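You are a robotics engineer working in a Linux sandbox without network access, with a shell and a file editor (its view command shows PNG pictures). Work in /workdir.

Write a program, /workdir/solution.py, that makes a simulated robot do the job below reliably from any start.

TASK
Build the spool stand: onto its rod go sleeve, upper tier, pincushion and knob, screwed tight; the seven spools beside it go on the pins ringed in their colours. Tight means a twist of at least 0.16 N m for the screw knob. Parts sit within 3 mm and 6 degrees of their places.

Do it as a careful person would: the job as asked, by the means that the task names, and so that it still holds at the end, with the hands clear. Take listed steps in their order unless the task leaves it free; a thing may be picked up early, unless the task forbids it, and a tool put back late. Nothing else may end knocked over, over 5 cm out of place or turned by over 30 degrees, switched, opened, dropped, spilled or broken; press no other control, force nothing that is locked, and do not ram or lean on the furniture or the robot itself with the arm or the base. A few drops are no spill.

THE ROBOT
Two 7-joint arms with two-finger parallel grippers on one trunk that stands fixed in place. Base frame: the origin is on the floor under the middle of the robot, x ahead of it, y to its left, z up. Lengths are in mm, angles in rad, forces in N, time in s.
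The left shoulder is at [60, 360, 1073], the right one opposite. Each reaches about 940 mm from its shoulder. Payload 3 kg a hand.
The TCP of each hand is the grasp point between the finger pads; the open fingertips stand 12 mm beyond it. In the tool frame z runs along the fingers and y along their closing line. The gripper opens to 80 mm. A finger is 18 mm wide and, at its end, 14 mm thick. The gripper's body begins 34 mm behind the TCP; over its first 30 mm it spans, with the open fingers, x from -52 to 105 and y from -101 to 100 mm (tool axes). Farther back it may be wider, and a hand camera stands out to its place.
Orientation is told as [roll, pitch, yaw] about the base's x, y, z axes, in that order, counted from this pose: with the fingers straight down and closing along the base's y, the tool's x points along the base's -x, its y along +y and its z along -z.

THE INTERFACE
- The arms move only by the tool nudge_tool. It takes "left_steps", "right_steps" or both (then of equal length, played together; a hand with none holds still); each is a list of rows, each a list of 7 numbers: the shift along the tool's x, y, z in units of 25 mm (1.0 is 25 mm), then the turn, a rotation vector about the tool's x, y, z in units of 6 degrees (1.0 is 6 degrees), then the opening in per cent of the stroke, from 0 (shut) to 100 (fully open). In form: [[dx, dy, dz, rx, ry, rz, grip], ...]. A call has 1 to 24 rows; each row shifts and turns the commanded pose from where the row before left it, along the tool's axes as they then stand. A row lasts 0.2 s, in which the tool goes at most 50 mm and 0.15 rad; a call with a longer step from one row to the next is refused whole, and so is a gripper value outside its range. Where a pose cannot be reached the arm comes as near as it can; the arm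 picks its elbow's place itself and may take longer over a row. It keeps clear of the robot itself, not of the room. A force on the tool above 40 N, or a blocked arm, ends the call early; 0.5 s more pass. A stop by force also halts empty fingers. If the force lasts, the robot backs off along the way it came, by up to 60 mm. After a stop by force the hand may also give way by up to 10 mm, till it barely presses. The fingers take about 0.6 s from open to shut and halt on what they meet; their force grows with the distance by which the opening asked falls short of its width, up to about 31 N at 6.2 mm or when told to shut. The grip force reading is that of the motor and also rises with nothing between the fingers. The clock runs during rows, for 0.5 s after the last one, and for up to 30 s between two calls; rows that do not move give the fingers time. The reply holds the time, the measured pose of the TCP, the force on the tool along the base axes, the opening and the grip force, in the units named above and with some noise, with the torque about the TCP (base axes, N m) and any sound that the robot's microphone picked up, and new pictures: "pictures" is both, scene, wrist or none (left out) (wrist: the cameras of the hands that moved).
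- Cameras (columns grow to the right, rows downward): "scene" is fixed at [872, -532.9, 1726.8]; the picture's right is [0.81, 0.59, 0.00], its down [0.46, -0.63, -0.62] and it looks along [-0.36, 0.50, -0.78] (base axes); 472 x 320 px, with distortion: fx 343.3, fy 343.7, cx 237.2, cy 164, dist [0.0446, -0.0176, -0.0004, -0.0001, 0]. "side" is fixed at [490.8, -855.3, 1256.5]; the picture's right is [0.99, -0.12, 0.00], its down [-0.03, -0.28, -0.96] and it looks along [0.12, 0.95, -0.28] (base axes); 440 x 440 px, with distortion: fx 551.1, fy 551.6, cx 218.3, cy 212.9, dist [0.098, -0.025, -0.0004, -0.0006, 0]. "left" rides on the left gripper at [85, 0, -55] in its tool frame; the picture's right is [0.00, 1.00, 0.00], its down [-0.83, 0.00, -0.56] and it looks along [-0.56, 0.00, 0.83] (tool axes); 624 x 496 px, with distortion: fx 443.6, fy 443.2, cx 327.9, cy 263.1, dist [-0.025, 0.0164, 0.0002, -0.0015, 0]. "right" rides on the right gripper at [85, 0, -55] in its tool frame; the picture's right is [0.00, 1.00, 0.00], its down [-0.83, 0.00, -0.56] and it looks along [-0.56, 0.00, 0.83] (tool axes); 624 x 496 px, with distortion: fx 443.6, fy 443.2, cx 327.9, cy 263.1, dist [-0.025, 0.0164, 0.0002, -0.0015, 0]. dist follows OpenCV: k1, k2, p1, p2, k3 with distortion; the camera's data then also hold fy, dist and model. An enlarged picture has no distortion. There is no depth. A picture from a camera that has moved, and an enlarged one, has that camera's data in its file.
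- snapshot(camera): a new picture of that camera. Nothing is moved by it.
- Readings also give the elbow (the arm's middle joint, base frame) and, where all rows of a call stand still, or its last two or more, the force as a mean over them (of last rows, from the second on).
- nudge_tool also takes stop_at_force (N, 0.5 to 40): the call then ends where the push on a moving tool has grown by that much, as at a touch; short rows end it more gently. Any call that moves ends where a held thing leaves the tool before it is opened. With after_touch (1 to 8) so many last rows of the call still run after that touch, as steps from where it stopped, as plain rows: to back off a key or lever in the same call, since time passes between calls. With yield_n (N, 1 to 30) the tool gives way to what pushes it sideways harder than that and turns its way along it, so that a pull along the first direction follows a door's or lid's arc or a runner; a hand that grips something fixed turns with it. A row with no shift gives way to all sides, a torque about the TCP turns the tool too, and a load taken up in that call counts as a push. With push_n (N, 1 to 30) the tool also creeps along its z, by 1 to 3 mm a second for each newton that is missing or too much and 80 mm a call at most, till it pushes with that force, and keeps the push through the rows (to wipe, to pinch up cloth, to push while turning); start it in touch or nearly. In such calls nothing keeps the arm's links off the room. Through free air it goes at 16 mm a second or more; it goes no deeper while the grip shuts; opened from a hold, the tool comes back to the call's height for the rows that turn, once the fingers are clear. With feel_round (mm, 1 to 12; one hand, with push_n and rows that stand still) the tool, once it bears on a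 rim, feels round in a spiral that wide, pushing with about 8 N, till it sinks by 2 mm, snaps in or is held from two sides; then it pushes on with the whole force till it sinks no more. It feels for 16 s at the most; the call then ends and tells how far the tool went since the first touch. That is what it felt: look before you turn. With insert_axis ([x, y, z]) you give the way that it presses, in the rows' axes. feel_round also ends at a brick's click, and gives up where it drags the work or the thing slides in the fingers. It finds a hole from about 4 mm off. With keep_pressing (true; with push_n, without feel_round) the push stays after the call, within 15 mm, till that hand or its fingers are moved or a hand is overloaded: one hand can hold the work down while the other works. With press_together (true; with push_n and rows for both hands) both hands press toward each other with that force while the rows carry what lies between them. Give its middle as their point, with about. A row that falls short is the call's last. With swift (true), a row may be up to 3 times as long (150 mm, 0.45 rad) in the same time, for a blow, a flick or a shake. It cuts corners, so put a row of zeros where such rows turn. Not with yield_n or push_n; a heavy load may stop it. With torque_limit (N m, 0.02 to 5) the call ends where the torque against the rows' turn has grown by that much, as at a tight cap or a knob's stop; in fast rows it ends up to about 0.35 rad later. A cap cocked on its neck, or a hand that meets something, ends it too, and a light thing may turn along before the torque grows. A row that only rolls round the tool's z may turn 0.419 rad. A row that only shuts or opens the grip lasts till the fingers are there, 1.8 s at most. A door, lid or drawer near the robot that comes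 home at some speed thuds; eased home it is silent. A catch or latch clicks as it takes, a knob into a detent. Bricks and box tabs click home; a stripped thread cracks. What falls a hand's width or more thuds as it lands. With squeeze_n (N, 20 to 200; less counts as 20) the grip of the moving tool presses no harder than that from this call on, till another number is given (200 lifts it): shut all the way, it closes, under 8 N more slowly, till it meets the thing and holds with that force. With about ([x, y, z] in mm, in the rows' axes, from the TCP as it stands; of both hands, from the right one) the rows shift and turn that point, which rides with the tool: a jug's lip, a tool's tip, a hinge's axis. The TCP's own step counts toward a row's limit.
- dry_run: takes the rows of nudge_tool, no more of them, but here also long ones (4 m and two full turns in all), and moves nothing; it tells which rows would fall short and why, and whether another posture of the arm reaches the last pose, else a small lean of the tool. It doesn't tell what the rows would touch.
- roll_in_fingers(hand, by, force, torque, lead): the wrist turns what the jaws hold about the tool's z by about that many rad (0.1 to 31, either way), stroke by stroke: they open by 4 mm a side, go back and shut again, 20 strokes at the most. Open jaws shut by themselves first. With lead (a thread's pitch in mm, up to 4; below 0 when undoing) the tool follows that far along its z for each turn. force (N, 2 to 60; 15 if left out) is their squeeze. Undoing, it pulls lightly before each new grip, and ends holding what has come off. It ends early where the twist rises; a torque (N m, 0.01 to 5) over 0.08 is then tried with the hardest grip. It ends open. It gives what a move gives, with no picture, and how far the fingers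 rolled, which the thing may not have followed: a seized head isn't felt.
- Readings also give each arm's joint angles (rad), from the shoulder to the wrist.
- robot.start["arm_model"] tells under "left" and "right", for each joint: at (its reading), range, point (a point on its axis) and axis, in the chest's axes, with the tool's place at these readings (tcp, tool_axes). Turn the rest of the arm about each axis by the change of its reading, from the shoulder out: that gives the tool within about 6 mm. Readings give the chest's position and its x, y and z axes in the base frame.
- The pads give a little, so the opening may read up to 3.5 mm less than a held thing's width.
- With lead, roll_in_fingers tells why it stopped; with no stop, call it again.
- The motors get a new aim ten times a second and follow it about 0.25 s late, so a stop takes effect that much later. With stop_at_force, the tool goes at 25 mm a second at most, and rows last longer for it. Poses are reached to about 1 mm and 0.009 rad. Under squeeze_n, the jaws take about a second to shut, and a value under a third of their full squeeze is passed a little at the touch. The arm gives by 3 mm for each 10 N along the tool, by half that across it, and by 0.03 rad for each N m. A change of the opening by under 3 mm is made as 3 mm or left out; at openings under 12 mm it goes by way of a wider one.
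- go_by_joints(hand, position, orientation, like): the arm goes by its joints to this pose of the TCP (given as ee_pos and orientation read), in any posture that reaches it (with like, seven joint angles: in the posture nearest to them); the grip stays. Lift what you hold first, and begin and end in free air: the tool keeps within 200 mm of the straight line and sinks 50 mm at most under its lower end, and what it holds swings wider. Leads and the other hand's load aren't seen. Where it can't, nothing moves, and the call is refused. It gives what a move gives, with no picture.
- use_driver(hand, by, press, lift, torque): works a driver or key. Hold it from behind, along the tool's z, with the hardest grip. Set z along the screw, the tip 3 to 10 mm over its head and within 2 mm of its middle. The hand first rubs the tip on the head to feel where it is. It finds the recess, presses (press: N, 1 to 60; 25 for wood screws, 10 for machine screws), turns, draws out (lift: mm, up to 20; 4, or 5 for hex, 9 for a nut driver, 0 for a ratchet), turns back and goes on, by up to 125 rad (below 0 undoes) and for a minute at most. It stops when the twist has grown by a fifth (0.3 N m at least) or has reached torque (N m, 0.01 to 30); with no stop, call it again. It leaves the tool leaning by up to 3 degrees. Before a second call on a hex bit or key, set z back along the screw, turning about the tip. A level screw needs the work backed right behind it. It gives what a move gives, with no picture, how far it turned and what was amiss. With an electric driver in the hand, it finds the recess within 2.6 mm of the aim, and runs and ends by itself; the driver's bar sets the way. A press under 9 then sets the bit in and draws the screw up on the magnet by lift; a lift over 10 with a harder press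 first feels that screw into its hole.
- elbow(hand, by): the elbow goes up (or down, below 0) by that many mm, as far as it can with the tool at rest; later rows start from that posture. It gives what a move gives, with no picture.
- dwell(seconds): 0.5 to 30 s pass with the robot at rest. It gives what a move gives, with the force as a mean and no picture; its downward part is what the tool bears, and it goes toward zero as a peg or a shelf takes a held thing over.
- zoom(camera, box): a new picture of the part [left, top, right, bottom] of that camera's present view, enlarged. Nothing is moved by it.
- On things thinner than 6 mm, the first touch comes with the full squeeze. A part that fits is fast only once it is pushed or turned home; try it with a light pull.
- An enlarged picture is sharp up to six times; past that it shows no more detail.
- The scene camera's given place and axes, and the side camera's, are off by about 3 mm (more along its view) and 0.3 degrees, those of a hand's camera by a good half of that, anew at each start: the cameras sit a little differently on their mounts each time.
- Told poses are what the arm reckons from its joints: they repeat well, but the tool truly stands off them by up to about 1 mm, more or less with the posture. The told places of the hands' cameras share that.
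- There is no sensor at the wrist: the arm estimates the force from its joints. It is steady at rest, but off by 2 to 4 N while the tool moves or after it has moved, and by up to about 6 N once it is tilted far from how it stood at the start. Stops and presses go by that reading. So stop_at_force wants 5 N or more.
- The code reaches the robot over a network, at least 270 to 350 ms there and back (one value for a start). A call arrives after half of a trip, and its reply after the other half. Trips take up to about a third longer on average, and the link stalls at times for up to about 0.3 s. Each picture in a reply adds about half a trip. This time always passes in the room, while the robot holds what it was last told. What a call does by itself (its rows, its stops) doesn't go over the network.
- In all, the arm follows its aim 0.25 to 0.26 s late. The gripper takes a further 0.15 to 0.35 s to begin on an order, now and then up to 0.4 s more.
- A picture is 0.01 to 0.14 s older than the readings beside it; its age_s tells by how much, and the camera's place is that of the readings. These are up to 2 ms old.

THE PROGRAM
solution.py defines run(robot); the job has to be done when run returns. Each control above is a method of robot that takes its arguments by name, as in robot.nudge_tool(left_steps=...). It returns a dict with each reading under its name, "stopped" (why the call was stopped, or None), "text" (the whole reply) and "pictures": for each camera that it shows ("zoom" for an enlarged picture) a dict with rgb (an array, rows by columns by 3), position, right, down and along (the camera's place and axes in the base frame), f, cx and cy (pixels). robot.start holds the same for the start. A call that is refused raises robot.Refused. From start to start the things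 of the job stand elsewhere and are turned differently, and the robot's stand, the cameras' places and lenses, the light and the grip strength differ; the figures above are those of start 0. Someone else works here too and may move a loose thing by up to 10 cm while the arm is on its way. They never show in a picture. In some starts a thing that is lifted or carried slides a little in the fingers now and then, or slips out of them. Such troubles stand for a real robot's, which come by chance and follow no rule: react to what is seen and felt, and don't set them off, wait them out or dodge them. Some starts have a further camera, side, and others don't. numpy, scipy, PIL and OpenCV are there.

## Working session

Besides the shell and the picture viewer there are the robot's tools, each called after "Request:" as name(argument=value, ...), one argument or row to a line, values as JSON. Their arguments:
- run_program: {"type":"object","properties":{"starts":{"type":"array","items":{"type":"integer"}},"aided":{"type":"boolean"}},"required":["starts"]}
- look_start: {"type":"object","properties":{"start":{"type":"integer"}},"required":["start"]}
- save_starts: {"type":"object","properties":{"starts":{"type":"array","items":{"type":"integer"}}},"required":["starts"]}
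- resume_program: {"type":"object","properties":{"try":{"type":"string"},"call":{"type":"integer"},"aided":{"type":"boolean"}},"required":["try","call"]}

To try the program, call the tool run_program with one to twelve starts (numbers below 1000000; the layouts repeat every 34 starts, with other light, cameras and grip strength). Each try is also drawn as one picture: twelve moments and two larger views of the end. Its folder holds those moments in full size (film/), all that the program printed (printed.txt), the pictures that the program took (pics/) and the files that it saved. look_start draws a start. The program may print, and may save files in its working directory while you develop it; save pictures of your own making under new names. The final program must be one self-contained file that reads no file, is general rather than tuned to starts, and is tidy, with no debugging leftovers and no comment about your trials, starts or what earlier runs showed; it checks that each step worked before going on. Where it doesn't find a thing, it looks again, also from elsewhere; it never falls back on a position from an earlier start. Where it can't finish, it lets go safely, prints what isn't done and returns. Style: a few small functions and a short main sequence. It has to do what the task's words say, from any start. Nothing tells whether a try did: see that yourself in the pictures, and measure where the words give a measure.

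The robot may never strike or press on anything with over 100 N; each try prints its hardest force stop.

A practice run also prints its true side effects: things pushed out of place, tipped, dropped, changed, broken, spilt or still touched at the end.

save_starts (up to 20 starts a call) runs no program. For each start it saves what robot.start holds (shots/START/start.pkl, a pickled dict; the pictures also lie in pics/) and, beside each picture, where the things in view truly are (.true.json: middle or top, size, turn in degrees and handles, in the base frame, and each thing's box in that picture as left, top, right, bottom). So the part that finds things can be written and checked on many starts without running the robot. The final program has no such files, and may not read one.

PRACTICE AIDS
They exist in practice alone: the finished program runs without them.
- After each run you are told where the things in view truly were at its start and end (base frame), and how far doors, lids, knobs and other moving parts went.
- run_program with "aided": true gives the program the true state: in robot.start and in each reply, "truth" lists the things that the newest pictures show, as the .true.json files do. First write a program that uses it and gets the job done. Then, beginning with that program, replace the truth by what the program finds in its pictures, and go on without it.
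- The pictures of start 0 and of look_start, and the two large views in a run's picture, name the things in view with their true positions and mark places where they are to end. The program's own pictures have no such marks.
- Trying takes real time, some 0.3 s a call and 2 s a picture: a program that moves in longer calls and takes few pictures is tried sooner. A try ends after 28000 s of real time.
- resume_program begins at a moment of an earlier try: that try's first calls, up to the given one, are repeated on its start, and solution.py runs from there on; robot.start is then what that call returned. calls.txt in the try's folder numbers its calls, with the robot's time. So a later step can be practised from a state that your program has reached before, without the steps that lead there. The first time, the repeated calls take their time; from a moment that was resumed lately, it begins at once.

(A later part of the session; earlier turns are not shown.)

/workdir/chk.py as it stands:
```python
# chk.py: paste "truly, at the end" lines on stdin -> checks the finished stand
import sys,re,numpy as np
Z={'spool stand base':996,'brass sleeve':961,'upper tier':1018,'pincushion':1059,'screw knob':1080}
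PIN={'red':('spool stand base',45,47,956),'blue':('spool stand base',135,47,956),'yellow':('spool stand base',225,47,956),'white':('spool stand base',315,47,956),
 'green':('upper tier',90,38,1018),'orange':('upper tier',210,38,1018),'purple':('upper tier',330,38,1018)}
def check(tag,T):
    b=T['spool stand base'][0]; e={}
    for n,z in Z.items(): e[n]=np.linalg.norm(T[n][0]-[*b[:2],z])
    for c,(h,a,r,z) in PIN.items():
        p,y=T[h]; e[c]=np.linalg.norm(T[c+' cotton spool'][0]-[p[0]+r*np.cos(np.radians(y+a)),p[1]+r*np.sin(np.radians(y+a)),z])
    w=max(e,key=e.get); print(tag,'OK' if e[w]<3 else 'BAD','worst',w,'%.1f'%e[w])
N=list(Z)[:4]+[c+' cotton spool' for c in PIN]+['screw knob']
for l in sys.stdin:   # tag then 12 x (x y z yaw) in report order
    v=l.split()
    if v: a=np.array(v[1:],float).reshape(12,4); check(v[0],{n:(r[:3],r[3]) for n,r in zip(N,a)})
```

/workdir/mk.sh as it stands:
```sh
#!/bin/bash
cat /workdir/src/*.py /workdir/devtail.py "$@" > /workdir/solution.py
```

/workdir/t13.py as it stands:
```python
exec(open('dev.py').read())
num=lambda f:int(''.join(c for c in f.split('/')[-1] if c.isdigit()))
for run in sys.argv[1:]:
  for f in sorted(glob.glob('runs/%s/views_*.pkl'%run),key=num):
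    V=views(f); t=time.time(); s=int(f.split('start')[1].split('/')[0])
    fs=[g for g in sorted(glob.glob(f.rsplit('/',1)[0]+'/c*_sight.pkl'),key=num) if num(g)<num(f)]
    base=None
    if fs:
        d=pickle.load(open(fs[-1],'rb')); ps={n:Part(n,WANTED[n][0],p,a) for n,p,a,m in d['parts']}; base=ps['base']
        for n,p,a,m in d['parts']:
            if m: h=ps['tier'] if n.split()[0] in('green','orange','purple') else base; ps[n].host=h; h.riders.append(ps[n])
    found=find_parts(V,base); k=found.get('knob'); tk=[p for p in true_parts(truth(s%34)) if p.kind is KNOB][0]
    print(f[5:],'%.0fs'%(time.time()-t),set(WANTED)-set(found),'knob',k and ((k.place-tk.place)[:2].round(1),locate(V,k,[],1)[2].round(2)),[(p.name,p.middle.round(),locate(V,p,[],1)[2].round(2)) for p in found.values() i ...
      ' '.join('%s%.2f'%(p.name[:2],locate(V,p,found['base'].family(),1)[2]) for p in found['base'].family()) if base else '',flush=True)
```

```bash
cd /workdir && export OMP_NUM_THREADS=1; python t13.py 020_start76 023_start118 023_start131 025_start104 | cut -c1-200; ./mk.sh; df -h /workdir | tail -1
```

```text
020_start76/views_37.pkl 9s set() knob (array([ 0.7, -0.6]), np.float64(0.5)) [] 
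020_start76/views_280.pkl 38s set() knob (array([ 0.6, -0.2]), np.float64(0.49)) [('yellow spool', array([676., 215., 926.]), np.float64(0.77))] ba0.68 ti0.70 or0.71 gr0.73 re0.76 bl0.61 wh0.65 sl0.00
020_start76/views_308.pkl 69s set() knob (array([ 0.5, -0.4]), np.float64(0.5)) [('yellow spool', array([676., 215., 926.]), np.float64(0.76))] ba0.67 ti0.69 or0.69 gr0.71 re0.83 bl0.63 wh0.58 sl0.00
020_start76/views_382.pkl 32s set() knob (array([ 0.6, -0.6]), np.float64(0.51)) [] ba0.66 sl0.00 re0.86 bl0.64 wh0.53 ti0.70 or0.69 gr0.69 ye0.66
020_start76/views_559.pkl 52s set() knob (array([ 11.6, 264.4]), np.float64(0.34)) [] ba0.63 sl0.00 re0.81 bl0.68 wh0.66 ti0.71 or0.69 gr0.72 pu0.75 ye0.60 pi0.51 kn0.34
023_start118/views_37.pkl 9s set() knob (array([1.4, 0.8]), np.float64(0.7)) [] 
023_start118/views_344.pkl 42s set() knob (array([-239.6, -475.4]), np.float64(0.67)) [] ba0.72 ti0.75 or0.75 gr0.76 re0.87 bl0.81 ye0.74 wh0.80 sl0.00
023_start131/views_37.pkl 10s set() knob (array([0.5, 0.8]), np.float64(0.6)) [] 
025_start104/views_37.pkl 10s set() knob (array([1.7, 1.5]), np.float64(0.56)) [] 
025_start104/views_227.pkl 31s set() knob (array([1.8, 1.6]), np.float64(0.58)) [] ba0.66 re0.75 ye0.64 bl0.65 wh0.65 sl0.64
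025_start104/views_442.pkl 45s set() knob (array([2.9, 3.9]), np.float64(0.57)) [] ba0.61 sl0.00 wh0.72 ye0.76 re0.89 bl0.63 ti0.62 gr0.66 or0.61 pu0.72 pi0.56
025_start104/views_507.pkl 49s set() knob (array([5.8, 3.3]), np.float64(0.58)) [] ba0.61 sl0.00 wh0.66 ye0.74 re0.85 bl0.69 ti0.62 pu0.72 gr0.68 or0.63 pi0.55
025_start104/views_563.pkl 44s {'knob'} knob None [] ba0.57 sl0.00 wh0.72 ye0.73 re0.84 bl0.65 ti0.59 pu0.69 gr0.67 or0.57 pi0.51
/dev/vda        252G   16G   66G  20% /
```

Request:
run_program(
  starts=[207,211,215,216,217,219,221,222,223,225,232,235],
)

```text
start 207: the program ran to its end; ended at 1057 s after 403 calls; force stops 0; side effects: none; picture: runs/026_start207/film.png
truly, at the start (base frame, mm): spool stand base middle [606.0, -73.0, 996.0], turned -11.0 degrees; brass sleeve middle [676.0, -220.0, 937.0], turned -9.0 degrees; upper tier middle [721.0, -365.0, 940.0], turned -164.0 degrees; pincushion middle [604.0, -343.0, 921.0], turned -160.0 degrees; red cotton spool middle [584.0, 136.0, 932.0], turned -64.0 degrees; blue cotton spool middle [677.0, 47.0, 932.0], turned -15.0 degrees; yellow cotton spool middle [565.0, 190.0, 932.0], turned -8.0 degrees; white cotton spool middle [805.0, 126.0, 932.0], turned 85.0 degrees; green cotton spool middle [667.0, 208.0, 932.0], turned -33.0 degrees; orange cotton spool middle [600.0, 58.0, 932.0], turned 148.0 degrees; purple cotton spool middle [796.0, 67.0, 932.0], turned -172.0 degrees; screw knob middle [765.0, -79.0, 919.0], turned -104.0 degrees; tester contact middle [860.0, -266.0, 943.0], slid to -0.0 (shut 0.0, open 22.0); thread reel middle [870.0, -380.0, 936.0], turned -90.0 degrees; cell tester middle [880.0, -230.0, 926.0], turned -90.0 degrees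; press stud middle [865.0, -425.0, 918.0], turned -90.0 degrees
truly, at the end (base frame, mm): spool stand base middle [604.0, -69.0, 996.0], turned -17.0 degrees; brass sleeve middle [604.0, -69.0, 961.0], turned -8.0 degrees; upper tier middle [604.0, -70.0, 1018.0], turned -162.0 degrees; pincushion middle [604.0, -70.0, 1059.0], turned -167.0 degrees; red cotton spool middle [645.0, -47.0, 956.0], turned -86.0 degrees; blue cotton spool middle [582.0, -28.0, 956.0], turned -44.0 degrees; yellow cotton spool middle [563.0, -92.0, 956.0], turned -30.0 degrees; white cotton spool middle [626.0, -110.0, 956.0], turned 106.0 degrees; green cotton spool middle [614.0, -106.0, 1018.0], turned -47.0 degrees; orange cotton spool middle [628.0, -41.0, 1018.0], turned 142.0 degrees; purple cotton spool middle [566.0, -61.0, 1018.0], turned -178.0 degrees; screw knob middle [604.0, -69.0, 1080.0], turned -147.0 degrees
truly, parts that move: tester contact slides from 0 (shut) to 22 (open) mm: -0 at the start, -0 to -0 on the way, -0 at the end; bobbin winder crank turns from 0 (shut) to 360 (open) degrees: 0 at the start, 0 to 0 on the way, 0 at the end; vacuum pump knob slides from 0 (shut) to 42 (open) mm: -0 at the start, -0 to -0 on the way, -0 at the end; winder bobbin cup turns from 0 (shut) to 360 (open) degrees: 0 at the start, 0 to 0 on the way, 0 at the end; vacuum treat jar lid turns from 0 (shut) to 100 (open) degrees: -0 at the start, -0 to -0 on the way, -0 at the end; vacuum release button slides from 0 (shut) to 3 (open) mm: -0 at the start, -0 to -0 on the way, -0 at the end; thread drawer slides from 0 (shut) to 361 (open) mm: -0 at the start, -0 to -0 on the way, -0 at the end
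Setback: the white spool is not where it was
The stand is built and its knob is tight.
END calls 403 time 1056.8 cpu 84

start 211: the program ran to its end; ended at 1396 s after 514 calls; force stops 0; side effects: none; picture: runs/026_start211/film.png
truly, at the start (base frame, mm): spool stand base middle [663.0, 26.0, 996.0], turned -160.0 degrees; brass sleeve middle [768.0, -256.0, 937.0], turned -161.0 degrees; upper tier middle [715.0, -135.0, 940.0], turned -90.0 degrees; pincushion middle [598.0, -142.0, 921.0], turned 179.0 degrees; red cotton spool middle [566.0, 148.0, 932.0], turned 173.0 degrees; blue cotton spool middle [672.0, 152.0, 932.0], turned -92.0 degrees; yellow cotton spool middle [606.0, 343.0, 932.0], turned -85.0 degrees; white cotton spool middle [743.0, 183.0, 932.0], turned 153.0 degrees; green cotton spool middle [576.0, 395.0, 932.0], turned 89.0 degrees; orange cotton spool middle [591.0, 235.0, 932.0], turned -15.0 degrees; purple cotton spool middle [678.0, 230.0, 932.0], turned 7.0 degrees; screw knob middle [645.0, -251.0, 919.0], turned -160.0 degrees; tester contact middle [860.0, -166.0, 943.0], slid to -0.0 (shut 0.0, open 22.0); bobbin winder crank middle [825.0, 380.0, 961.0], turned to 0.0 degrees (shut 0.0, open 360.0); cell tester middle [880.0, -130.0, 926.0], turned -90.0 degrees; vacuum release button middle [920.0, 92.0, 1035.0], slid to -0.0 (shut 0.0, open 3.0)
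truly, at the end (base frame, mm): spool stand base middle [664.0, 27.0, 996.0], turned -162.0 degrees; brass sleeve middle [664.0, 27.0, 961.0], turned -155.0 degrees; upper tier middle [663.0, 27.0, 1018.0], turned -174.0 degrees; pincushion middle [663.0, 27.0, 1059.0], turned 178.0 degrees; red cotton spool middle [643.0, -15.0, 956.0], turned -173.0 degrees; blue cotton spool middle [705.0, 6.0, 956.0], turned -41.0 degrees; yellow cotton spool middle [685.0, 68.0, 956.0], turned -87.0 degrees; white cotton spool middle [622.0, 48.0, 956.0], turned 150.0 degrees; green cotton spool middle [667.0, -12.0, 1018.0], turned 87.0 degrees; orange cotton spool middle [694.0, 48.0, 1018.0], turned -17.0 degrees; purple cotton spool middle [628.0, 42.0, 1018.0], turned -31.0 degrees; screw knob middle [664.0, 27.0, 1080.0], turned -165.0 degrees
truly, parts that move: tester contact slides from 0 (shut) to 22 (open) mm: -0 at the start, -0 to -0 on the way, -0 at the end; bobbin winder crank turns from 0 (shut) to 360 (open) degrees: 0 at the start, 0 to 0 on the way, 0 at the end; vacuum release button slides from 0 (shut) to 3 (open) mm: -0 at the start, -0 to -0 on the way, -0 at the end; vacuum pump knob slides from 0 (shut) to 42 (open) mm: -0 at the start, -0 to -0 on the way, -0 at the end; winder bobbin cup turns from 0 (shut) to 360 (open) degrees: 0 at the start, 0 to 0 on the way, 0 at the end; vacuum treat jar lid turns from 0 (shut) to 100 (open) degrees: -0 at the start, -0 to -0 on the way, -0 at the end; thread drawer slides from 0 (shut) to 361 (open) mm: 0 at the start, 0 to 0 on the way, 0 at the end
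Setback: the orange spool does not go onto its seat
Setback: stopped in row 7 (left hand): the held thing left the tool; the commanded pose is now the measured on
Setback: stopped in row 7 (left hand): the held thing left the tool; the commanded pose is now the measured on
The stand is built and its knob is tight.
END calls 514 time 1395.2 cpu 192

start 215: the program ran to its end; ended at 1444 s after 538 calls; force stops 0; side effects: none; picture: runs/026_start215/film.png
truly, at the start (base frame, mm): spool stand base middle [672.0, -46.0, 996.0], turned 114.0 degrees; brass sleeve middle [828.0, -26.0, 937.0], turned -75.0 degrees; upper tier middle [777.0, -231.0, 940.0], turned -12.0 degrees; pincushion middle [669.0, -345.0, 921.0], turned -23.0 degrees; red cotton spool middle [685.0, 250.0, 932.0], turned -36.0 degrees; blue cotton spool middle [764.0, 145.0, 932.0], turned 177.0 degrees; yellow cotton spool middle [615.0, 215.0, 932.0], turned 96.0 degrees; white cotton spool middle [851.0, 165.0, 932.0], turned -53.0 degrees; green cotton spool middle [789.0, 330.0, 932.0], turned -54.0 degrees; orange cotton spool middle [653.0, 133.0, 932.0], turned 180.0 degrees; purple cotton spool middle [773.0, 215.0, 932.0], turned 155.0 degrees; screw knob middle [622.0, -182.0, 919.0], turned -174.0 degrees; bobbin winder crank middle [875.0, 330.0, 961.0], turned to 0.0 degrees (shut 0.0, open 360.0); thread reel middle [920.0, -330.0, 936.0], turned -90.0 degrees; vacuum pump knob middle [970.0, 80.0, 1103.0], slid to -0.0 (shut 0.0, open 42.0); tester contact middle [910.0, -216.0, 943.0], slid to -0.0 (shut 0.0, open 22.0)
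truly, at the end (base frame, mm): spool stand base middle [673.0, -44.0, 996.0], turned 116.0 degrees; brass sleeve middle [672.0, -45.0, 961.0], turned -72.0 degrees; upper tier middle [672.0, -44.0, 1018.0], turned -21.0 degrees; pincushion middle [673.0, -44.0, 1059.0], turned -22.0 degrees; red cotton spool middle [628.0, -29.0, 956.0], turned -35.0 degrees; blue cotton spool middle [657.0, -88.0, 956.0], turned -173.0 degrees; yellow cotton spool middle [716.0, -59.0, 956.0], turned -178.0 degrees; white cotton spool middle [688.0, -1.0, 956.0], turned -29.0 degrees; green cotton spool middle [685.0, -8.0, 1018.0], turned 4.0 degrees; orange cotton spool middle [635.0, -50.0, 1018.0], turned -180.0 degrees; purple cotton spool middle [695.0, -74.0, 1018.0], turned 162.0 degrees; screw knob middle [673.0, -44.0, 1080.0], turned 164.0 degrees
truly, parts that move: bobbin winder crank turns from 0 (shut) to 360 (open) degrees: 0 at the start, 0 to 0 on the way, 0 at the end; vacuum pump knob slides from 0 (shut) to 42 (open) mm: -0 at the start, -0 to -0 on the way, -0 at the end; tester contact slides from 0 (shut) to 22 (open) mm: -0 at the start, -0 to -0 on the way, -0 at the end; vacuum treat jar lid turns from 0 (shut) to 100 (open) degrees: -0 at the start, -0 to -0 on the way, -0 at the end; vacuum release button slides from 0 (shut) to 3 (open) mm: -0 at the start, -0 to -0 on the way, -0 at the end; thread drawer slides from 0 (shut) to 361 (open) mm: 0 at the start, 0 to 0 on the way, 0 at the end; winder bobbin cup turns from 0 (shut) to 360 (open) degrees: 0 at the start, 0 to 0 on the way, 0 at the end
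Setback: the fingers missed the white spool
Setback: stopped in row 7 (left hand): the held thing left the tool; the commanded pose is now the measured on
Setback: the orange spool does not go onto its seat
The stand is built and its knob is tight.
END calls 538 time 1443.7 cpu 182

start 216: the program ran to its end; ended at 1379 s after 527 calls; force stops 0; side effects: none; picture: runs/026_start216/film.png
truly, at the start (base frame, mm): spool stand base middle [644.0, 28.0, 996.0], turned -155.0 degrees; brass sleeve middle [621.0, -133.0, 937.0], turned -18.0 degrees; upper tier middle [727.0, -179.0, 940.0], turned -80.0 degrees; pincushion middle [609.0, -201.0, 921.0], turned 168.0 degrees; red cotton spool middle [648.0, 280.0, 932.0], turned -178.0 degrees; blue cotton spool middle [710.0, 166.0, 932.0], turned -64.0 degrees; yellow cotton spool middle [587.0, 224.0, 932.0], turned 156.0 degrees; white cotton spool middle [788.0, 145.0, 932.0], turned -51.0 degrees; green cotton spool middle [781.0, 265.0, 932.0], turned -62.0 degrees; orange cotton spool middle [619.0, 168.0, 932.0], turned 169.0 degrees; purple cotton spool middle [663.0, 220.0, 932.0], turned 180.0 degrees; screw knob middle [844.0, 3.0, 919.0], turned 145.0 degrees; tester contact middle [860.0, -166.0, 943.0], slid to -0.0 (shut 0.0, open 22.0); cell tester middle [880.0, -130.0, 926.0], turned -90.0 degrees; thread reel middle [870.0, -280.0, 936.0], turned -90.0 degrees; press stud middle [865.0, -325.0, 918.0], turned -90.0 degrees
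truly, at the end (base frame, mm): spool stand base middle [651.0, 40.0, 996.0], turned -167.0 degrees; brass sleeve middle [650.0, 39.0, 961.0], turned 0.0 degrees; upper tier middle [650.0, 40.0, 1018.0], turned -41.0 degrees; pincushion middle [651.0, 40.0, 1059.0], turned 156.0 degrees; red cotton spool middle [625.0, 0.0, 956.0], turned -179.0 degrees; blue cotton spool middle [690.0, 15.0, 956.0], turned -136.0 degrees; yellow cotton spool middle [676.0, 79.0, 956.0], turned 138.0 degrees; white cotton spool middle [611.0, 64.0, 956.0], turned -71.0 degrees; green cotton spool middle [675.0, 69.0, 1018.0], turned -22.0 degrees; orange cotton spool middle [613.0, 48.0, 1018.0], turned 179.0 degrees; purple cotton spool middle [663.0, 4.0, 1018.0], turned 156.0 degrees; screw knob middle [651.0, 40.0, 1080.0], turned 77.0 degrees
truly, parts that move: tester contact slides from 0 (shut) to 22 (open) mm: -0 at the start, -0 to -0 on the way, -0 at the end; vacuum pump knob slides from 0 (shut) to 42 (open) mm: -0 at the start, -0 to -0 on the way, -0 at the end; bobbin winder crank turns from 0 (shut) to 360 (open) degrees: 0 at the start, 0 to 0 on the way, 0 at the end; vacuum treat jar lid turns from 0 (shut) to 100 (open) degrees: -0 at the start, -0 to -0 on the way, -0 at the end; vacuum release button slides from 0 (shut) to 3 (open) mm: -0 at the start, -0 to -0 on the way, -0 at the end; stud press lever turns from 0 (shut) to 42 (open) degrees: -0 at the start, -0 to -0 on the way, -0 at the end; thread drawer slides from 0 (shut) to 361 (open) mm: 0 at the start, 0 to 0 on the way, 0 at the end; winder bobbin cup turns from 0 (shut) to 360 (open) degrees: 0 at the start, 0 to 0 on the way, 0 at the end
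Setback: stopped in row 6 (left hand): the held thing left the tool; the commanded pose is now the measured on
Setback: stopped in row 7 (left hand): the held thing left the tool; the commanded pose is now the measured on
Setback: the base seems to have been moved
The stand is built and its knob is tight.
END calls 527 time 1348.2 cpu 187

start 217: the program ran to its end; ended at 1093 s after 407 calls; force stops 0; side effects: none; picture: runs/026_start217/film.png
truly, at the start (base frame, mm): spool stand base middle [712.0, -193.0, 996.0], turned 83.0 degrees; brass sleeve middle [653.0, -345.0, 937.0], turned -83.0 degrees; upper tier middle [703.0, -458.0, 940.0], turned 42.0 degrees; pincushion middle [572.0, -193.0, 921.0], turned 111.0 degrees; red cotton spool middle [569.0, 14.0, 932.0], turned 154.0 degrees; blue cotton spool middle [727.0, -83.0, 932.0], turned -179.0 degrees; yellow cotton spool middle [577.0, 153.0, 932.0], turned -144.0 degrees; white cotton spool middle [767.0, 38.0, 932.0], turned 81.0 degrees; green cotton spool middle [686.0, 154.0, 932.0], turned -64.0 degrees; orange cotton spool middle [668.0, -44.0, 932.0], turned -165.0 degrees; purple cotton spool middle [695.0, 24.0, 932.0], turned -83.0 degrees; screw knob middle [574.0, -264.0, 919.0], turned 40.0 degrees; bobbin winder crank middle [825.0, 180.0, 961.0], turned to 0.0 degrees (shut 0.0, open 360.0); winder bobbin cup middle [895.0, 145.0, 958.0], turned to 0.0 degrees (shut 0.0, open 360.0); vacuum pump knob middle [920.0, -70.0, 1103.0], slid to -0.0 (shut 0.0, open 42.0); vacuum treat jar lid middle [918.0, -70.0, 1035.0], turned to -0.0 degrees (shut 0.0, open 100.0)
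truly, at the end (base frame, mm): spool stand base middle [712.0, -192.0, 996.0], turned 82.0 degrees; brass sleeve middle [712.0, -193.0, 961.0], turned -52.0 degrees; upper tier middle [712.0, -193.0, 1018.0], turned 70.0 degrees; pincushion middle [712.0, -192.0, 1059.0], turned 109.0 degrees; red cotton spool middle [684.0, -154.0, 956.0], turned 129.0 degrees; blue cotton spool middle [674.0, -221.0, 956.0], turned -135.0 degrees; yellow cotton spool middle [740.0, -230.0, 956.0], turned -94.0 degrees; white cotton spool middle [749.0, -164.0, 956.0], turned -10.0 degrees; green cotton spool middle [676.0, -181.0, 1018.0], turned -66.0 degrees; orange cotton spool middle [718.0, -230.0, 1018.0], turned 164.0 degrees; purple cotton spool middle [740.0, -168.0, 1018.0], turned 16.0 degrees; screw knob middle [712.0, -192.0, 1080.0], turned 42.0 degrees
truly, parts that move: bobbin winder crank turns from 0 (shut) to 360 (open) degrees: 0 at the start, 0 to 0 on the way, 0 at the end; winder bobbin cup turns from 0 (shut) to 360 (open) degrees: 0 at the start, 0 to 0 on the way, 0 at the end; vacuum pump knob slides from 0 (shut) to 42 (open) mm: -0 at the start, -0 to -0 on the way, -0 at the end; vacuum treat jar lid turns from 0 (shut) to 100 (open) degrees: -0 at the start, -0 to -0 on the way, -0 at the end; tester contact slides from 0 (shut) to 22 (open) mm: -0 at the start, -0 to -0 on the way, -0 at the end; vacuum release button slides from 0 (shut) to 3 (open) mm: -0 at the start, -0 to -0 on the way, -0 at the end; thread drawer slides from 0 (shut) to 361 (open) mm: 0 at the start, 0 to 0 on the way, 0 at the end
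Setback: the fingers missed the purple spool
The stand is built and its knob is tight.
END calls 407 time 1092.8 cpu 99

start 219: the program ran to its end; ended at 1098 s after 408 calls; force stops 0; side effects: none; picture: runs/026_start219/film.png
truly, at the start (base frame, mm): spool stand base middle [638.0, -146.0, 996.0], turned 91.0 degrees; brass sleeve middle [627.0, -267.0, 937.0], turned -92.0 degrees; upper tier middle [731.0, -294.0, 940.0], turned 92.0 degrees; pincushion middle [787.0, -88.0, 921.0], turned 71.0 degrees; red cotton spool middle [609.0, 72.0, 932.0], turned -135.0 degrees; blue cotton spool middle [713.0, -27.0, 932.0], turned -164.0 degrees; yellow cotton spool middle [584.0, 181.0, 932.0], turned -81.0 degrees; white cotton spool middle [785.0, 26.0, 932.0], turned -117.0 degrees; green cotton spool middle [790.0, 94.0, 932.0], turned 114.0 degrees; orange cotton spool middle [645.0, -19.0, 932.0], turned 135.0 degrees; purple cotton spool middle [738.0, 84.0, 932.0], turned 95.0 degrees; screw knob middle [691.0, -439.0, 919.0], turned 152.0 degrees; bobbin winder crank middle [825.0, 230.0, 961.0], turned to 0.0 degrees (shut 0.0, open 360.0); winder bobbin cup middle [895.0, 195.0, 958.0], turned to 0.0 degrees (shut 0.0, open 360.0); vacuum pump knob middle [920.0, -20.0, 1103.0], slid to -0.0 (shut 0.0, open 42.0); vacuum treat jar lid middle [918.0, -20.0, 1035.0], turned to -0.0 degrees (shut 0.0, open 100.0)
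truly, at the end (base frame, mm): spool stand base middle [659.0, -160.0, 996.0], turned 98.0 degrees; brass sleeve middle [659.0, -160.0, 961.0], turned -94.0 degrees; upper tier middle [659.0, -160.0, 1018.0], turned 77.0 degrees; pincushion middle [659.0, -160.0, 1059.0], turned 12.0 degrees; red cotton spool middle [622.0, -132.0, 956.0], turned -144.0 degrees; blue cotton spool middle [632.0, -198.0, 956.0], turned -178.0 degrees; yellow cotton spool middle [697.0, -188.0, 956.0], turned 10.0 degrees; white cotton spool middle [688.0, -123.0, 956.0], turned -162.0 degrees; green cotton spool middle [622.0, -152.0, 1018.0], turned 112.0 degrees; orange cotton spool middle [670.0, -196.0, 1018.0], turned 112.0 degrees; purple cotton spool middle [684.0, -133.0, 1018.0], turned 20.0 degrees; screw knob middle [659.0, -160.0, 1080.0], turned 156.0 degrees
truly, parts that move: bobbin winder crank turns from 0 (shut) to 360 (open) degrees: 0 at the start, 0 to 0 on the way, 0 at the end; winder bobbin cup turns from 0 (shut) to 360 (open) degrees: 0 at the start, 0 to 0 on the way, 0 at the end; vacuum pump knob slides from 0 (shut) to 42 (open) mm: -0 at the start, -0 to -0 on the way, -0 at the end; vacuum treat jar lid turns from 0 (shut) to 100 (open) degrees: -0 at the start, -0 to -0 on the way, -0 at the end; vacuum release button slides from 0 (shut) to 3 (open) mm: -0 at the start, -0 to -0 on the way, -0 at the end; tester contact slides from 0 (shut) to 22 (open) mm: -0 at the start, -0 to -0 on the way, -0 at the end; thread drawer slides from 0 (shut) to 361 (open) mm: 0 at the start, 0 to 0 on the way, 0 at the end
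Setback: the base seems to have been moved
The stand is built and its knob is tight.
END calls 408 time 1097.0 cpu 108

start 221: the program ran to its end; ended at 1321 s after 473 calls; force stops 0; side effects: none; picture: runs/026_start221/film.png
truly, at the start (base frame, mm): spool stand base middle [667.0, -54.0, 996.0], turned -83.0 degrees; brass sleeve middle [791.0, -367.0, 937.0], turned -62.0 degrees; upper tier middle [734.0, -210.0, 940.0], turned -87.0 degrees; pincushion middle [673.0, -430.0, 921.0], turned 75.0 degrees; red cotton spool middle [601.0, 116.0, 932.0], turned 148.0 degrees; blue cotton spool middle [783.0, 17.0, 932.0], turned 142.0 degrees; yellow cotton spool middle [553.0, 240.0, 932.0], turned -140.0 degrees; white cotton spool middle [781.0, 137.0, 932.0], turned -175.0 degrees; green cotton spool middle [724.0, 252.0, 932.0], turned 162.0 degrees; orange cotton spool middle [551.0, 27.0, 932.0], turned -62.0 degrees; purple cotton spool middle [673.0, 148.0, 932.0], turned -178.0 degrees; screw knob middle [595.0, -200.0, 919.0], turned 113.0 degrees; bobbin winder crank middle [825.0, 280.0, 961.0], turned to 0.0 degrees (shut 0.0, open 360.0); vacuum pump knob middle [920.0, 30.0, 1103.0], slid to -0.0 (shut 0.0, open 42.0); winder bobbin cup middle [895.0, 245.0, 958.0], turned to 0.0 degrees (shut 0.0, open 360.0); vacuum treat jar lid middle [918.0, 30.0, 1035.0], turned to -0.0 degrees (shut 0.0, open 100.0)
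truly, at the end (base frame, mm): spool stand base middle [668.0, -56.0, 996.0], turned -86.0 degrees; brass sleeve middle [668.0, -55.0, 961.0], turned -44.0 degrees; upper tier middle [668.0, -55.0, 1018.0], turned -160.0 degrees; pincushion middle [668.0, -55.0, 1059.0], turned 68.0 degrees; red cotton spool middle [703.0, -86.0, 956.0], turned -123.0 degrees; blue cotton spool middle [699.0, -20.0, 956.0], turned 58.0 degrees; yellow cotton spool middle [633.0, -25.0, 956.0], turned -173.0 degrees; white cotton spool middle [638.0, -91.0, 956.0], turned -176.0 degrees; green cotton spool middle [681.0, -91.0, 1018.0], turned 115.0 degrees; orange cotton spool middle [692.0, -26.0, 1018.0], turned -16.0 degrees; purple cotton spool middle [631.0, -48.0, 1018.0], turned -54.0 degrees; screw knob middle [668.0, -56.0, 1080.0], turned 110.0 degrees
truly, parts that move: bobbin winder crank turns from 0 (shut) to 360 (open) degrees: 0 at the start, 0 to 0 on the way, 0 at the end; vacuum pump knob slides from 0 (shut) to 42 (open) mm: -0 at the start, -0 to -0 on the way, -0 at the end; winder bobbin cup turns from 0 (shut) to 360 (open) degrees: 0 at the start, 0 to 0 on the way, 0 at the end; vacuum treat jar lid turns from 0 (shut) to 100 (open) degrees: -0 at the start, -0 to -0 on the way, -0 at the end; tester contact slides from 0 (shut) to 22 (open) mm: -0 at the start, -0 to -0 on the way, -0 at the end; vacuum release button slides from 0 (shut) to 3 (open) mm: -0 at the start, -0 to -0 on the way, -0 at the end; thread drawer slides from 0 (shut) to 361 (open) mm: 0 at the start, 0 to 0 on the way, 0 at the end
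Setback: the green spool is not where it was
Setback: stopped in row 4 (left hand): the held thing left the tool; the commanded pose is now the measured on
The stand is built and its knob is tight.
END calls 473 time 1320.5 cpu 138

start 222: the program ran to its end; ended at 1605 s after 576 calls; force stops 0; side effects: none; picture: runs/026_start222/film.png
truly, at the start (base frame, mm): spool stand base middle [745.0, -84.0, 996.0], turned -178.0 degrees; brass sleeve middle [665.0, -336.0, 937.0], turned -133.0 degrees; upper tier middle [782.0, -284.0, 940.0], turned 29.0 degrees; pincushion middle [654.0, -263.0, 921.0], turned 151.0 degrees; red cotton spool middle [689.0, 161.0, 932.0], turned -44.0 degrees; blue cotton spool middle [833.0, 31.0, 932.0], turned 174.0 degrees; yellow cotton spool middle [604.0, 196.0, 932.0], turned -10.0 degrees; white cotton spool middle [800.0, 164.0, 932.0], turned 58.0 degrees; green cotton spool middle [711.0, 304.0, 932.0], turned 18.0 degrees; orange cotton spool middle [663.0, 36.0, 932.0], turned -147.0 degrees; purple cotton spool middle [717.0, 104.0, 932.0], turned 0.0 degrees; screw knob middle [647.0, -188.0, 919.0], turned 78.0 degrees; bobbin winder crank middle [875.0, 280.0, 961.0], turned to 0.0 degrees (shut 0.0, open 360.0)
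truly, at the end (base frame, mm): spool stand base middle [660.0, -97.0, 996.0], turned -172.0 degrees; brass sleeve middle [660.0, -96.0, 961.0], turned -127.0 degrees; upper tier middle [660.0, -96.0, 1018.0], turned -38.0 degrees; pincushion middle [660.0, -97.0, 1059.0], turned 136.0 degrees; red cotton spool middle [632.0, -134.0, 956.0], turned -35.0 degrees; blue cotton spool middle [697.0, -125.0, 956.0], turned 112.0 degrees; yellow cotton spool middle [688.0, -59.0, 956.0], turned -23.0 degrees; white cotton spool middle [623.0, -69.0, 956.0], turned 59.0 degrees; green cotton spool middle [683.0, -66.0, 1018.0], turned 46.0 degrees; orange cotton spool middle [623.0, -91.0, 1018.0], turned -26.0 degrees; purple cotton spool middle [675.0, -131.0, 1018.0], turned -46.0 degrees; screw knob middle [660.0, -97.0, 1080.0], turned 12.0 degrees
truly, parts that move: bobbin winder crank turns from 0 (shut) to 360 (open) degrees: 0 at the start, 0 to 0 on the way, 0 at the end; winder bobbin cup turns from 0 (shut) to 360 (open) degrees: 0 at the start, 0 to 0 on the way, 0 at the end; vacuum pump knob slides from 0 (shut) to 42 (open) mm: -0 at the start, -0 to -0 on the way, -0 at the end; vacuum treat jar lid turns from 0 (shut) to 100 (open) degrees: -0 at the start, -0 to -0 on the way, -0 at the end; vacuum release button slides from 0 (shut) to 3 (open) mm: -0 at the start, -0 to -0 on the way, -0 at the end; tester contact slides from 0 (shut) to 22 (open) mm: -0 at the start, -0 to -0 on the way, -0 at the end; thread drawer slides from 0 (shut) to 361 (open) mm: 0 at the start, 0 to 0 on the way, 0 at the end
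Setback: the fingers missed the blue spool
Setback: there is no way to mount the blue spool
The stand is built and its knob is tight.
END calls 576 time 1604.4 cpu 190

start 223: the program ran to its end; ended at 962 s after 350 calls; force stops 0; side effects: none; picture: runs/026_start223/film.png
truly, at the start (base frame, mm): spool stand base middle [733.0, 23.0, 996.0], turned -89.0 degrees; brass sleeve middle [861.0, -30.0, 937.0], turned -39.0 degrees; upper tier middle [741.0, -128.0, 940.0], turned -98.0 degrees; pincushion middle [647.0, -260.0, 921.0], turned 9.0 degrees; red cotton spool middle [658.0, 237.0, 932.0], turned 174.0 degrees; blue cotton spool middle [716.0, 155.0, 932.0], turned 119.0 degrees; yellow cotton spool middle [602.0, 211.0, 932.0], turned -74.0 degrees; white cotton spool middle [808.0, 157.0, 932.0], turned 132.0 degrees; green cotton spool middle [832.0, 240.0, 932.0], turned 64.0 degrees; orange cotton spool middle [612.0, 148.0, 932.0], turned 124.0 degrees; purple cotton spool middle [722.0, 250.0, 932.0], turned -166.0 degrees; screw knob middle [641.0, -102.0, 919.0], turned -170.0 degrees; tester contact middle [910.0, -166.0, 943.0], slid to -0.0 (shut 0.0, open 22.0); thread reel middle [920.0, -280.0, 936.0], turned -90.0 degrees; bobbin winder crank middle [875.0, 380.0, 961.0], turned to 0.0 degrees (shut 0.0, open 360.0); press stud middle [915.0, -325.0, 918.0], turned -90.0 degrees
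truly, at the end (base frame, mm): spool stand base middle [732.0, 22.0, 996.0], turned -91.0 degrees; brass sleeve middle [732.0, 22.0, 961.0], turned -41.0 degrees; upper tier middle [732.0, 23.0, 1018.0], turned -145.0 degrees; pincushion middle [732.0, 23.0, 1059.0], turned 15.0 degrees; red cotton spool middle [765.0, -12.0, 956.0], turned -127.0 degrees; blue cotton spool middle [766.0, 55.0, 956.0], turned 118.0 degrees; yellow cotton spool middle [700.0, 57.0, 956.0], turned -53.0 degrees; white cotton spool middle [698.0, -10.0, 956.0], turned 122.0 degrees; green cotton spool middle [754.0, -9.0, 1018.0], turned 48.0 degrees; orange cotton spool middle [749.0, 57.0, 1018.0], turned -178.0 degrees; purple cotton spool middle [695.0, 19.0, 1018.0], turned -169.0 degrees; screw knob middle [732.0, 22.0, 1080.0], turned -180.0 degrees
truly, parts that move: tester contact slides from 0 (shut) to 22 (open) mm: -0 at the start, -0 to -0 on the way, -0 at the end; bobbin winder crank turns from 0 (shut) to 360 (open) degrees: 0 at the start, 0 to 0 on the way, 0 at the end; vacuum pump knob slides from 0 (shut) to 42 (open) mm: -0 at the start, -0 to -0 on the way, -0 at the end; vacuum treat jar lid turns from 0 (shut) to 100 (open) degrees: -0 at the start, -0 to -0 on the way, -0 at the end; vacuum release button slides from 0 (shut) to 3 (open) mm: -0 at the start, -0 to -0 on the way, -0 at the end; stud press lever turns from 0 (shut) to 42 (open) degrees: -0 at the start, -0 to -0 on the way, -0 at the end; winder bobbin cup turns from 0 (shut) to 360 (open) degrees: 0 at the start, 0 to 0 on the way, 0 at the end; thread drawer slides from 0 (shut) to 361 (open) mm: 0 at the start, 0 to 0 on the way, 0 at the end
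The stand is built and its knob is tight.
END calls 350 time 961.5 cpu 52

start 225: the program ran to its end; ended at 1098 s after 413 calls; force stops 0; side effects: none; picture: runs/026_start225/film.png
truly, at the start (base frame, mm): spool stand base middle [504.0, 408.0, 996.0], turned 125.0 degrees; brass sleeve middle [409.0, 476.0, 937.0], turned 25.0 degrees; upper tier middle [639.0, 313.0, 940.0], turned -48.0 degrees; pincushion middle [698.0, 171.0, 921.0], turned 5.0 degrees; red cotton spool middle [383.0, 513.0, 932.0], turned 144.0 degrees; blue cotton spool middle [575.0, 593.0, 932.0], turned 53.0 degrees; yellow cotton spool middle [304.0, 528.0, 932.0], turned -64.0 degrees; white cotton spool middle [512.0, 579.0, 932.0], turned 57.0 degrees; green cotton spool middle [252.0, 691.0, 932.0], turned -55.0 degrees; orange cotton spool middle [339.0, 468.0, 932.0], turned 83.0 degrees; purple cotton spool middle [407.0, 611.0, 932.0], turned -67.0 degrees; screw knob middle [713.0, 395.0, 919.0], turned -21.0 degrees; vacuum pump knob middle [629.0, 672.0, 1103.0], slid to -0.0 (shut 0.0, open 42.0); vacuum treat jar lid middle [628.0, 671.0, 1035.0], turned to -0.0 degrees (shut 0.0, open 100.0); vacuum release button middle [656.0, 645.0, 1035.0], slid to -0.0 (shut 0.0, open 3.0); vacuum treat jar middle [634.0, 677.0, 969.0], turned -45.0 degrees
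truly, at the end (base frame, mm): spool stand base middle [504.0, 408.0, 996.0], turned 123.0 degrees; brass sleeve middle [504.0, 407.0, 961.0], turned 75.0 degrees; upper tier middle [505.0, 408.0, 1018.0], turned -111.0 degrees; pincushion middle [505.0, 408.0, 1059.0], turned 3.0 degrees; red cotton spool middle [458.0, 418.0, 956.0], turned -15.0 degrees; blue cotton spool middle [495.0, 361.0, 956.0], turned 13.0 degrees; yellow cotton spool middle [550.0, 398.0, 956.0], turned -141.0 degrees; white cotton spool middle [514.0, 453.0, 956.0], turned 12.0 degrees; green cotton spool middle [541.0, 394.0, 1018.0], turned -56.0 degrees; orange cotton spool middle [499.0, 445.0, 1018.0], turned 147.0 degrees; purple cotton spool middle [476.0, 384.0, 1018.0], turned -65.0 degrees; screw knob middle [504.0, 408.0, 1080.0], turned -30.0 degrees
truly, parts that move: vacuum pump knob slides from 0 (shut) to 42 (open) mm: -0 at the start, -0 to -0 on the way, -0 at the end; vacuum treat jar lid turns from 0 (shut) to 100 (open) degrees: -0 at the start, -0 to -0 on the way, -0 at the end; vacuum release button slides from 0 (shut) to 3 (open) mm: -0 at the start, -0 to -0 on the way, -0 at the end; bobbin winder crank turns from 0 (shut) to 360 (open) degrees: 0 at the start, 0 to 0 on the way, 0 at the end; winder bobbin cup turns from 0 (shut) to 360 (open) degrees: 0 at the start, 0 to 0 on the way, 0 at the end; tester contact slides from 0 (shut) to 22 (open) mm: -0 at the start, -0 to -0 on the way, -0 at the end; thread drawer slides from 0 (shut) to 361 (open) mm: 0 at the start, 0 to 0 on the way, 0 at the end
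Setback: the blue spool is not where it was
The stand is built and its knob is tight.
END calls 413 time 1097.2 cpu 90

start 232: the program ran to its end; ended at 1148 s after 419 calls; force stops 0; side effects: none; picture: runs/026_start232/film.png
truly, at the start (base frame, mm): spool stand base middle [690.0, -120.0, 996.0], turned -90.0 degrees; brass sleeve middle [586.0, -160.0, 937.0], turned -53.0 degrees; upper tier middle [723.0, -296.0, 940.0], turned -132.0 degrees; pincushion middle [760.0, -449.0, 921.0], turned 112.0 degrees; red cotton spool middle [574.0, -30.0, 932.0], turned 10.0 degrees; blue cotton spool middle [795.0, -68.0, 932.0], turned -116.0 degrees; yellow cotton spool middle [685.0, 49.0, 932.0], turned 147.0 degrees; white cotton spool middle [807.0, 55.0, 932.0], turned 41.0 degrees; green cotton spool middle [670.0, 148.0, 932.0], turned -10.0 degrees; orange cotton spool middle [582.0, -102.0, 932.0], turned -137.0 degrees; purple cotton spool middle [615.0, 76.0, 932.0], turned 125.0 degrees; screw knob middle [816.0, -135.0, 919.0], turned -136.0 degrees; bobbin winder crank middle [825.0, 230.0, 961.0], turned to 0.0 degrees (shut 0.0, open 360.0); vacuum pump knob middle [920.0, -20.0, 1103.0], slid to -0.0 (shut 0.0, open 42.0); tester contact middle [860.0, -316.0, 943.0], slid to -0.0 (shut 0.0, open 22.0); winder bobbin cup middle [895.0, 195.0, 958.0], turned to 0.0 degrees (shut 0.0, open 360.0)
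truly, at the end (base frame, mm): spool stand base middle [690.0, -120.0, 996.0], turned -92.0 degrees; brass sleeve middle [690.0, -121.0, 961.0], turned -46.0 degrees; upper tier middle [690.0, -121.0, 1018.0], turned -162.0 degrees; pincushion middle [690.0, -121.0, 1059.0], turned 117.0 degrees; red cotton spool middle [722.0, -154.0, 956.0], turned 98.0 degrees; blue cotton spool middle [725.0, -88.0, 956.0], turned 167.0 degrees; yellow cotton spool middle [658.0, -86.0, 956.0], turned 125.0 degrees; white cotton spool middle [656.0, -152.0, 956.0], turned 55.0 degrees; green cotton spool middle [702.0, -157.0, 1018.0], turned 73.0 degrees; orange cotton spool middle [716.0, -93.0, 1018.0], turned -131.0 degrees; purple cotton spool middle [653.0, -113.0, 1018.0], turned 126.0 degrees; screw knob middle [690.0, -120.0, 1080.0], turned -135.0 degrees
truly, parts that move: bobbin winder crank turns from 0 (shut) to 360 (open) degrees: 0 at the start, 0 to 0 on the way, 0 at the end; vacuum pump knob slides from 0 (shut) to 42 (open) mm: -0 at the start, -0 to -0 on the way, -0 at the end; tester contact slides from 0 (shut) to 22 (open) mm: -0 at the start, -0 to -0 on the way, -0 at the end; winder bobbin cup turns from 0 (shut) to 360 (open) degrees: 0 at the start, 0 to 0 on the way, 0 at the end; vacuum treat jar lid turns from 0 (shut) to 100 (open) degrees: -0 at the start, -0 to -0 on the way, -0 at the end; vacuum release button slides from 0 (shut) to 3 (open) mm: -0 at the start, -0 to -0 on the way, -0 at the end; thread drawer slides from 0 (shut) to 361 (open) mm: 0 at the start, 0 to 0 on the way, 0 at the end; stud press lever turns from 0 (shut) to 42 (open) degrees: -0 at the start, -0 to -0 on the way, -0 at the end
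Setback: the orange spool is not where it was
The stand is built and its knob is tight.
END calls 419 time 1147.6 cpu 111

start 235: the program ran to its end; ended at 1033 s after 386 calls; force stops 0; side effects: none; picture: runs/026_start235/film.png
truly, at the start (base frame, mm): spool stand base middle [792.0, -84.0, 996.0], turned 160.0 degrees; brass sleeve middle [698.0, -416.0, 937.0], turned 6.0 degrees; upper tier middle [746.0, -258.0, 940.0], turned -96.0 degrees; pincushion middle [630.0, -281.0, 921.0], turned 140.0 degrees; red cotton spool middle [636.0, 162.0, 932.0], turned -4.0 degrees; blue cotton spool middle [768.0, 66.0, 932.0], turned 86.0 degrees; yellow cotton spool middle [743.0, 267.0, 932.0], turned -141.0 degrees; white cotton spool middle [789.0, 134.0, 932.0], turned -24.0 degrees; green cotton spool middle [846.0, 204.0, 932.0], turned -13.0 degrees; orange cotton spool middle [622.0, -110.0, 932.0], turned -76.0 degrees; purple cotton spool middle [637.0, -1.0, 932.0], turned -126.0 degrees; screw knob middle [787.0, -358.0, 919.0], turned -46.0 degrees; tester contact middle [910.0, -316.0, 943.0], slid to -0.0 (shut 0.0, open 22.0); bobbin winder crank middle [875.0, 230.0, 961.0], turned to 0.0 degrees (shut 0.0, open 360.0); thread reel middle [920.0, -430.0, 936.0], turned -90.0 degrees; cell tester middle [930.0, -280.0, 926.0], turned -90.0 degrees
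truly, at the end (base frame, mm): spool stand base middle [753.0, -100.0, 996.0], turned -180.0 degrees; brass sleeve middle [753.0, -100.0, 961.0], turned 5.0 degrees; upper tier middle [753.0, -101.0, 1018.0], turned -155.0 degrees; pincushion middle [753.0, -100.0, 1059.0], turned 139.0 degrees; red cotton spool middle [720.0, -134.0, 956.0], turned -1.0 degrees; blue cotton spool middle [787.0, -134.0, 956.0], turned 167.0 degrees; yellow cotton spool middle [786.0, -67.0, 956.0], turned -142.0 degrees; white cotton spool middle [719.0, -68.0, 956.0], turned -24.0 degrees; green cotton spool middle [769.0, -134.0, 1018.0], turned -65.0 degrees; orange cotton spool middle [775.0, -70.0, 1018.0], turned -106.0 degrees; purple cotton spool middle [716.0, -98.0, 1018.0], turned -127.0 degrees; screw knob middle [753.0, -100.0, 1080.0], turned -46.0 degrees
truly, parts that move: tester contact slides from 0 (shut) to 22 (open) mm: -0 at the start, -0 to -0 on the way, -0 at the end; bobbin winder crank turns from 0 (shut) to 360 (open) degrees: 0 at the start, 0 to 0 on the way, 0 at the end; vacuum pump knob slides from 0 (shut) to 42 (open) mm: -0 at the start, -0 to -0 on the way, -0 at the end; vacuum treat jar lid turns from 0 (shut) to 100 (open) degrees: -0 at the start, -0 to -0 on the way, -0 at the end; winder bobbin cup turns from 0 (shut) to 360 (open) degrees: 0 at the start, 0 to 0 on the way, 0 at the end; vacuum release button slides from 0 (shut) to 3 (open) mm: -0 at the start, -0 to -0 on the way, -0 at the end; thread drawer slides from 0 (shut) to 361 (open) mm: 0 at the start, 0 to 0 on the way, 0 at the end
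The stand is built and its knob is tight.
END calls 386 time 1032.1 cpu 78
```

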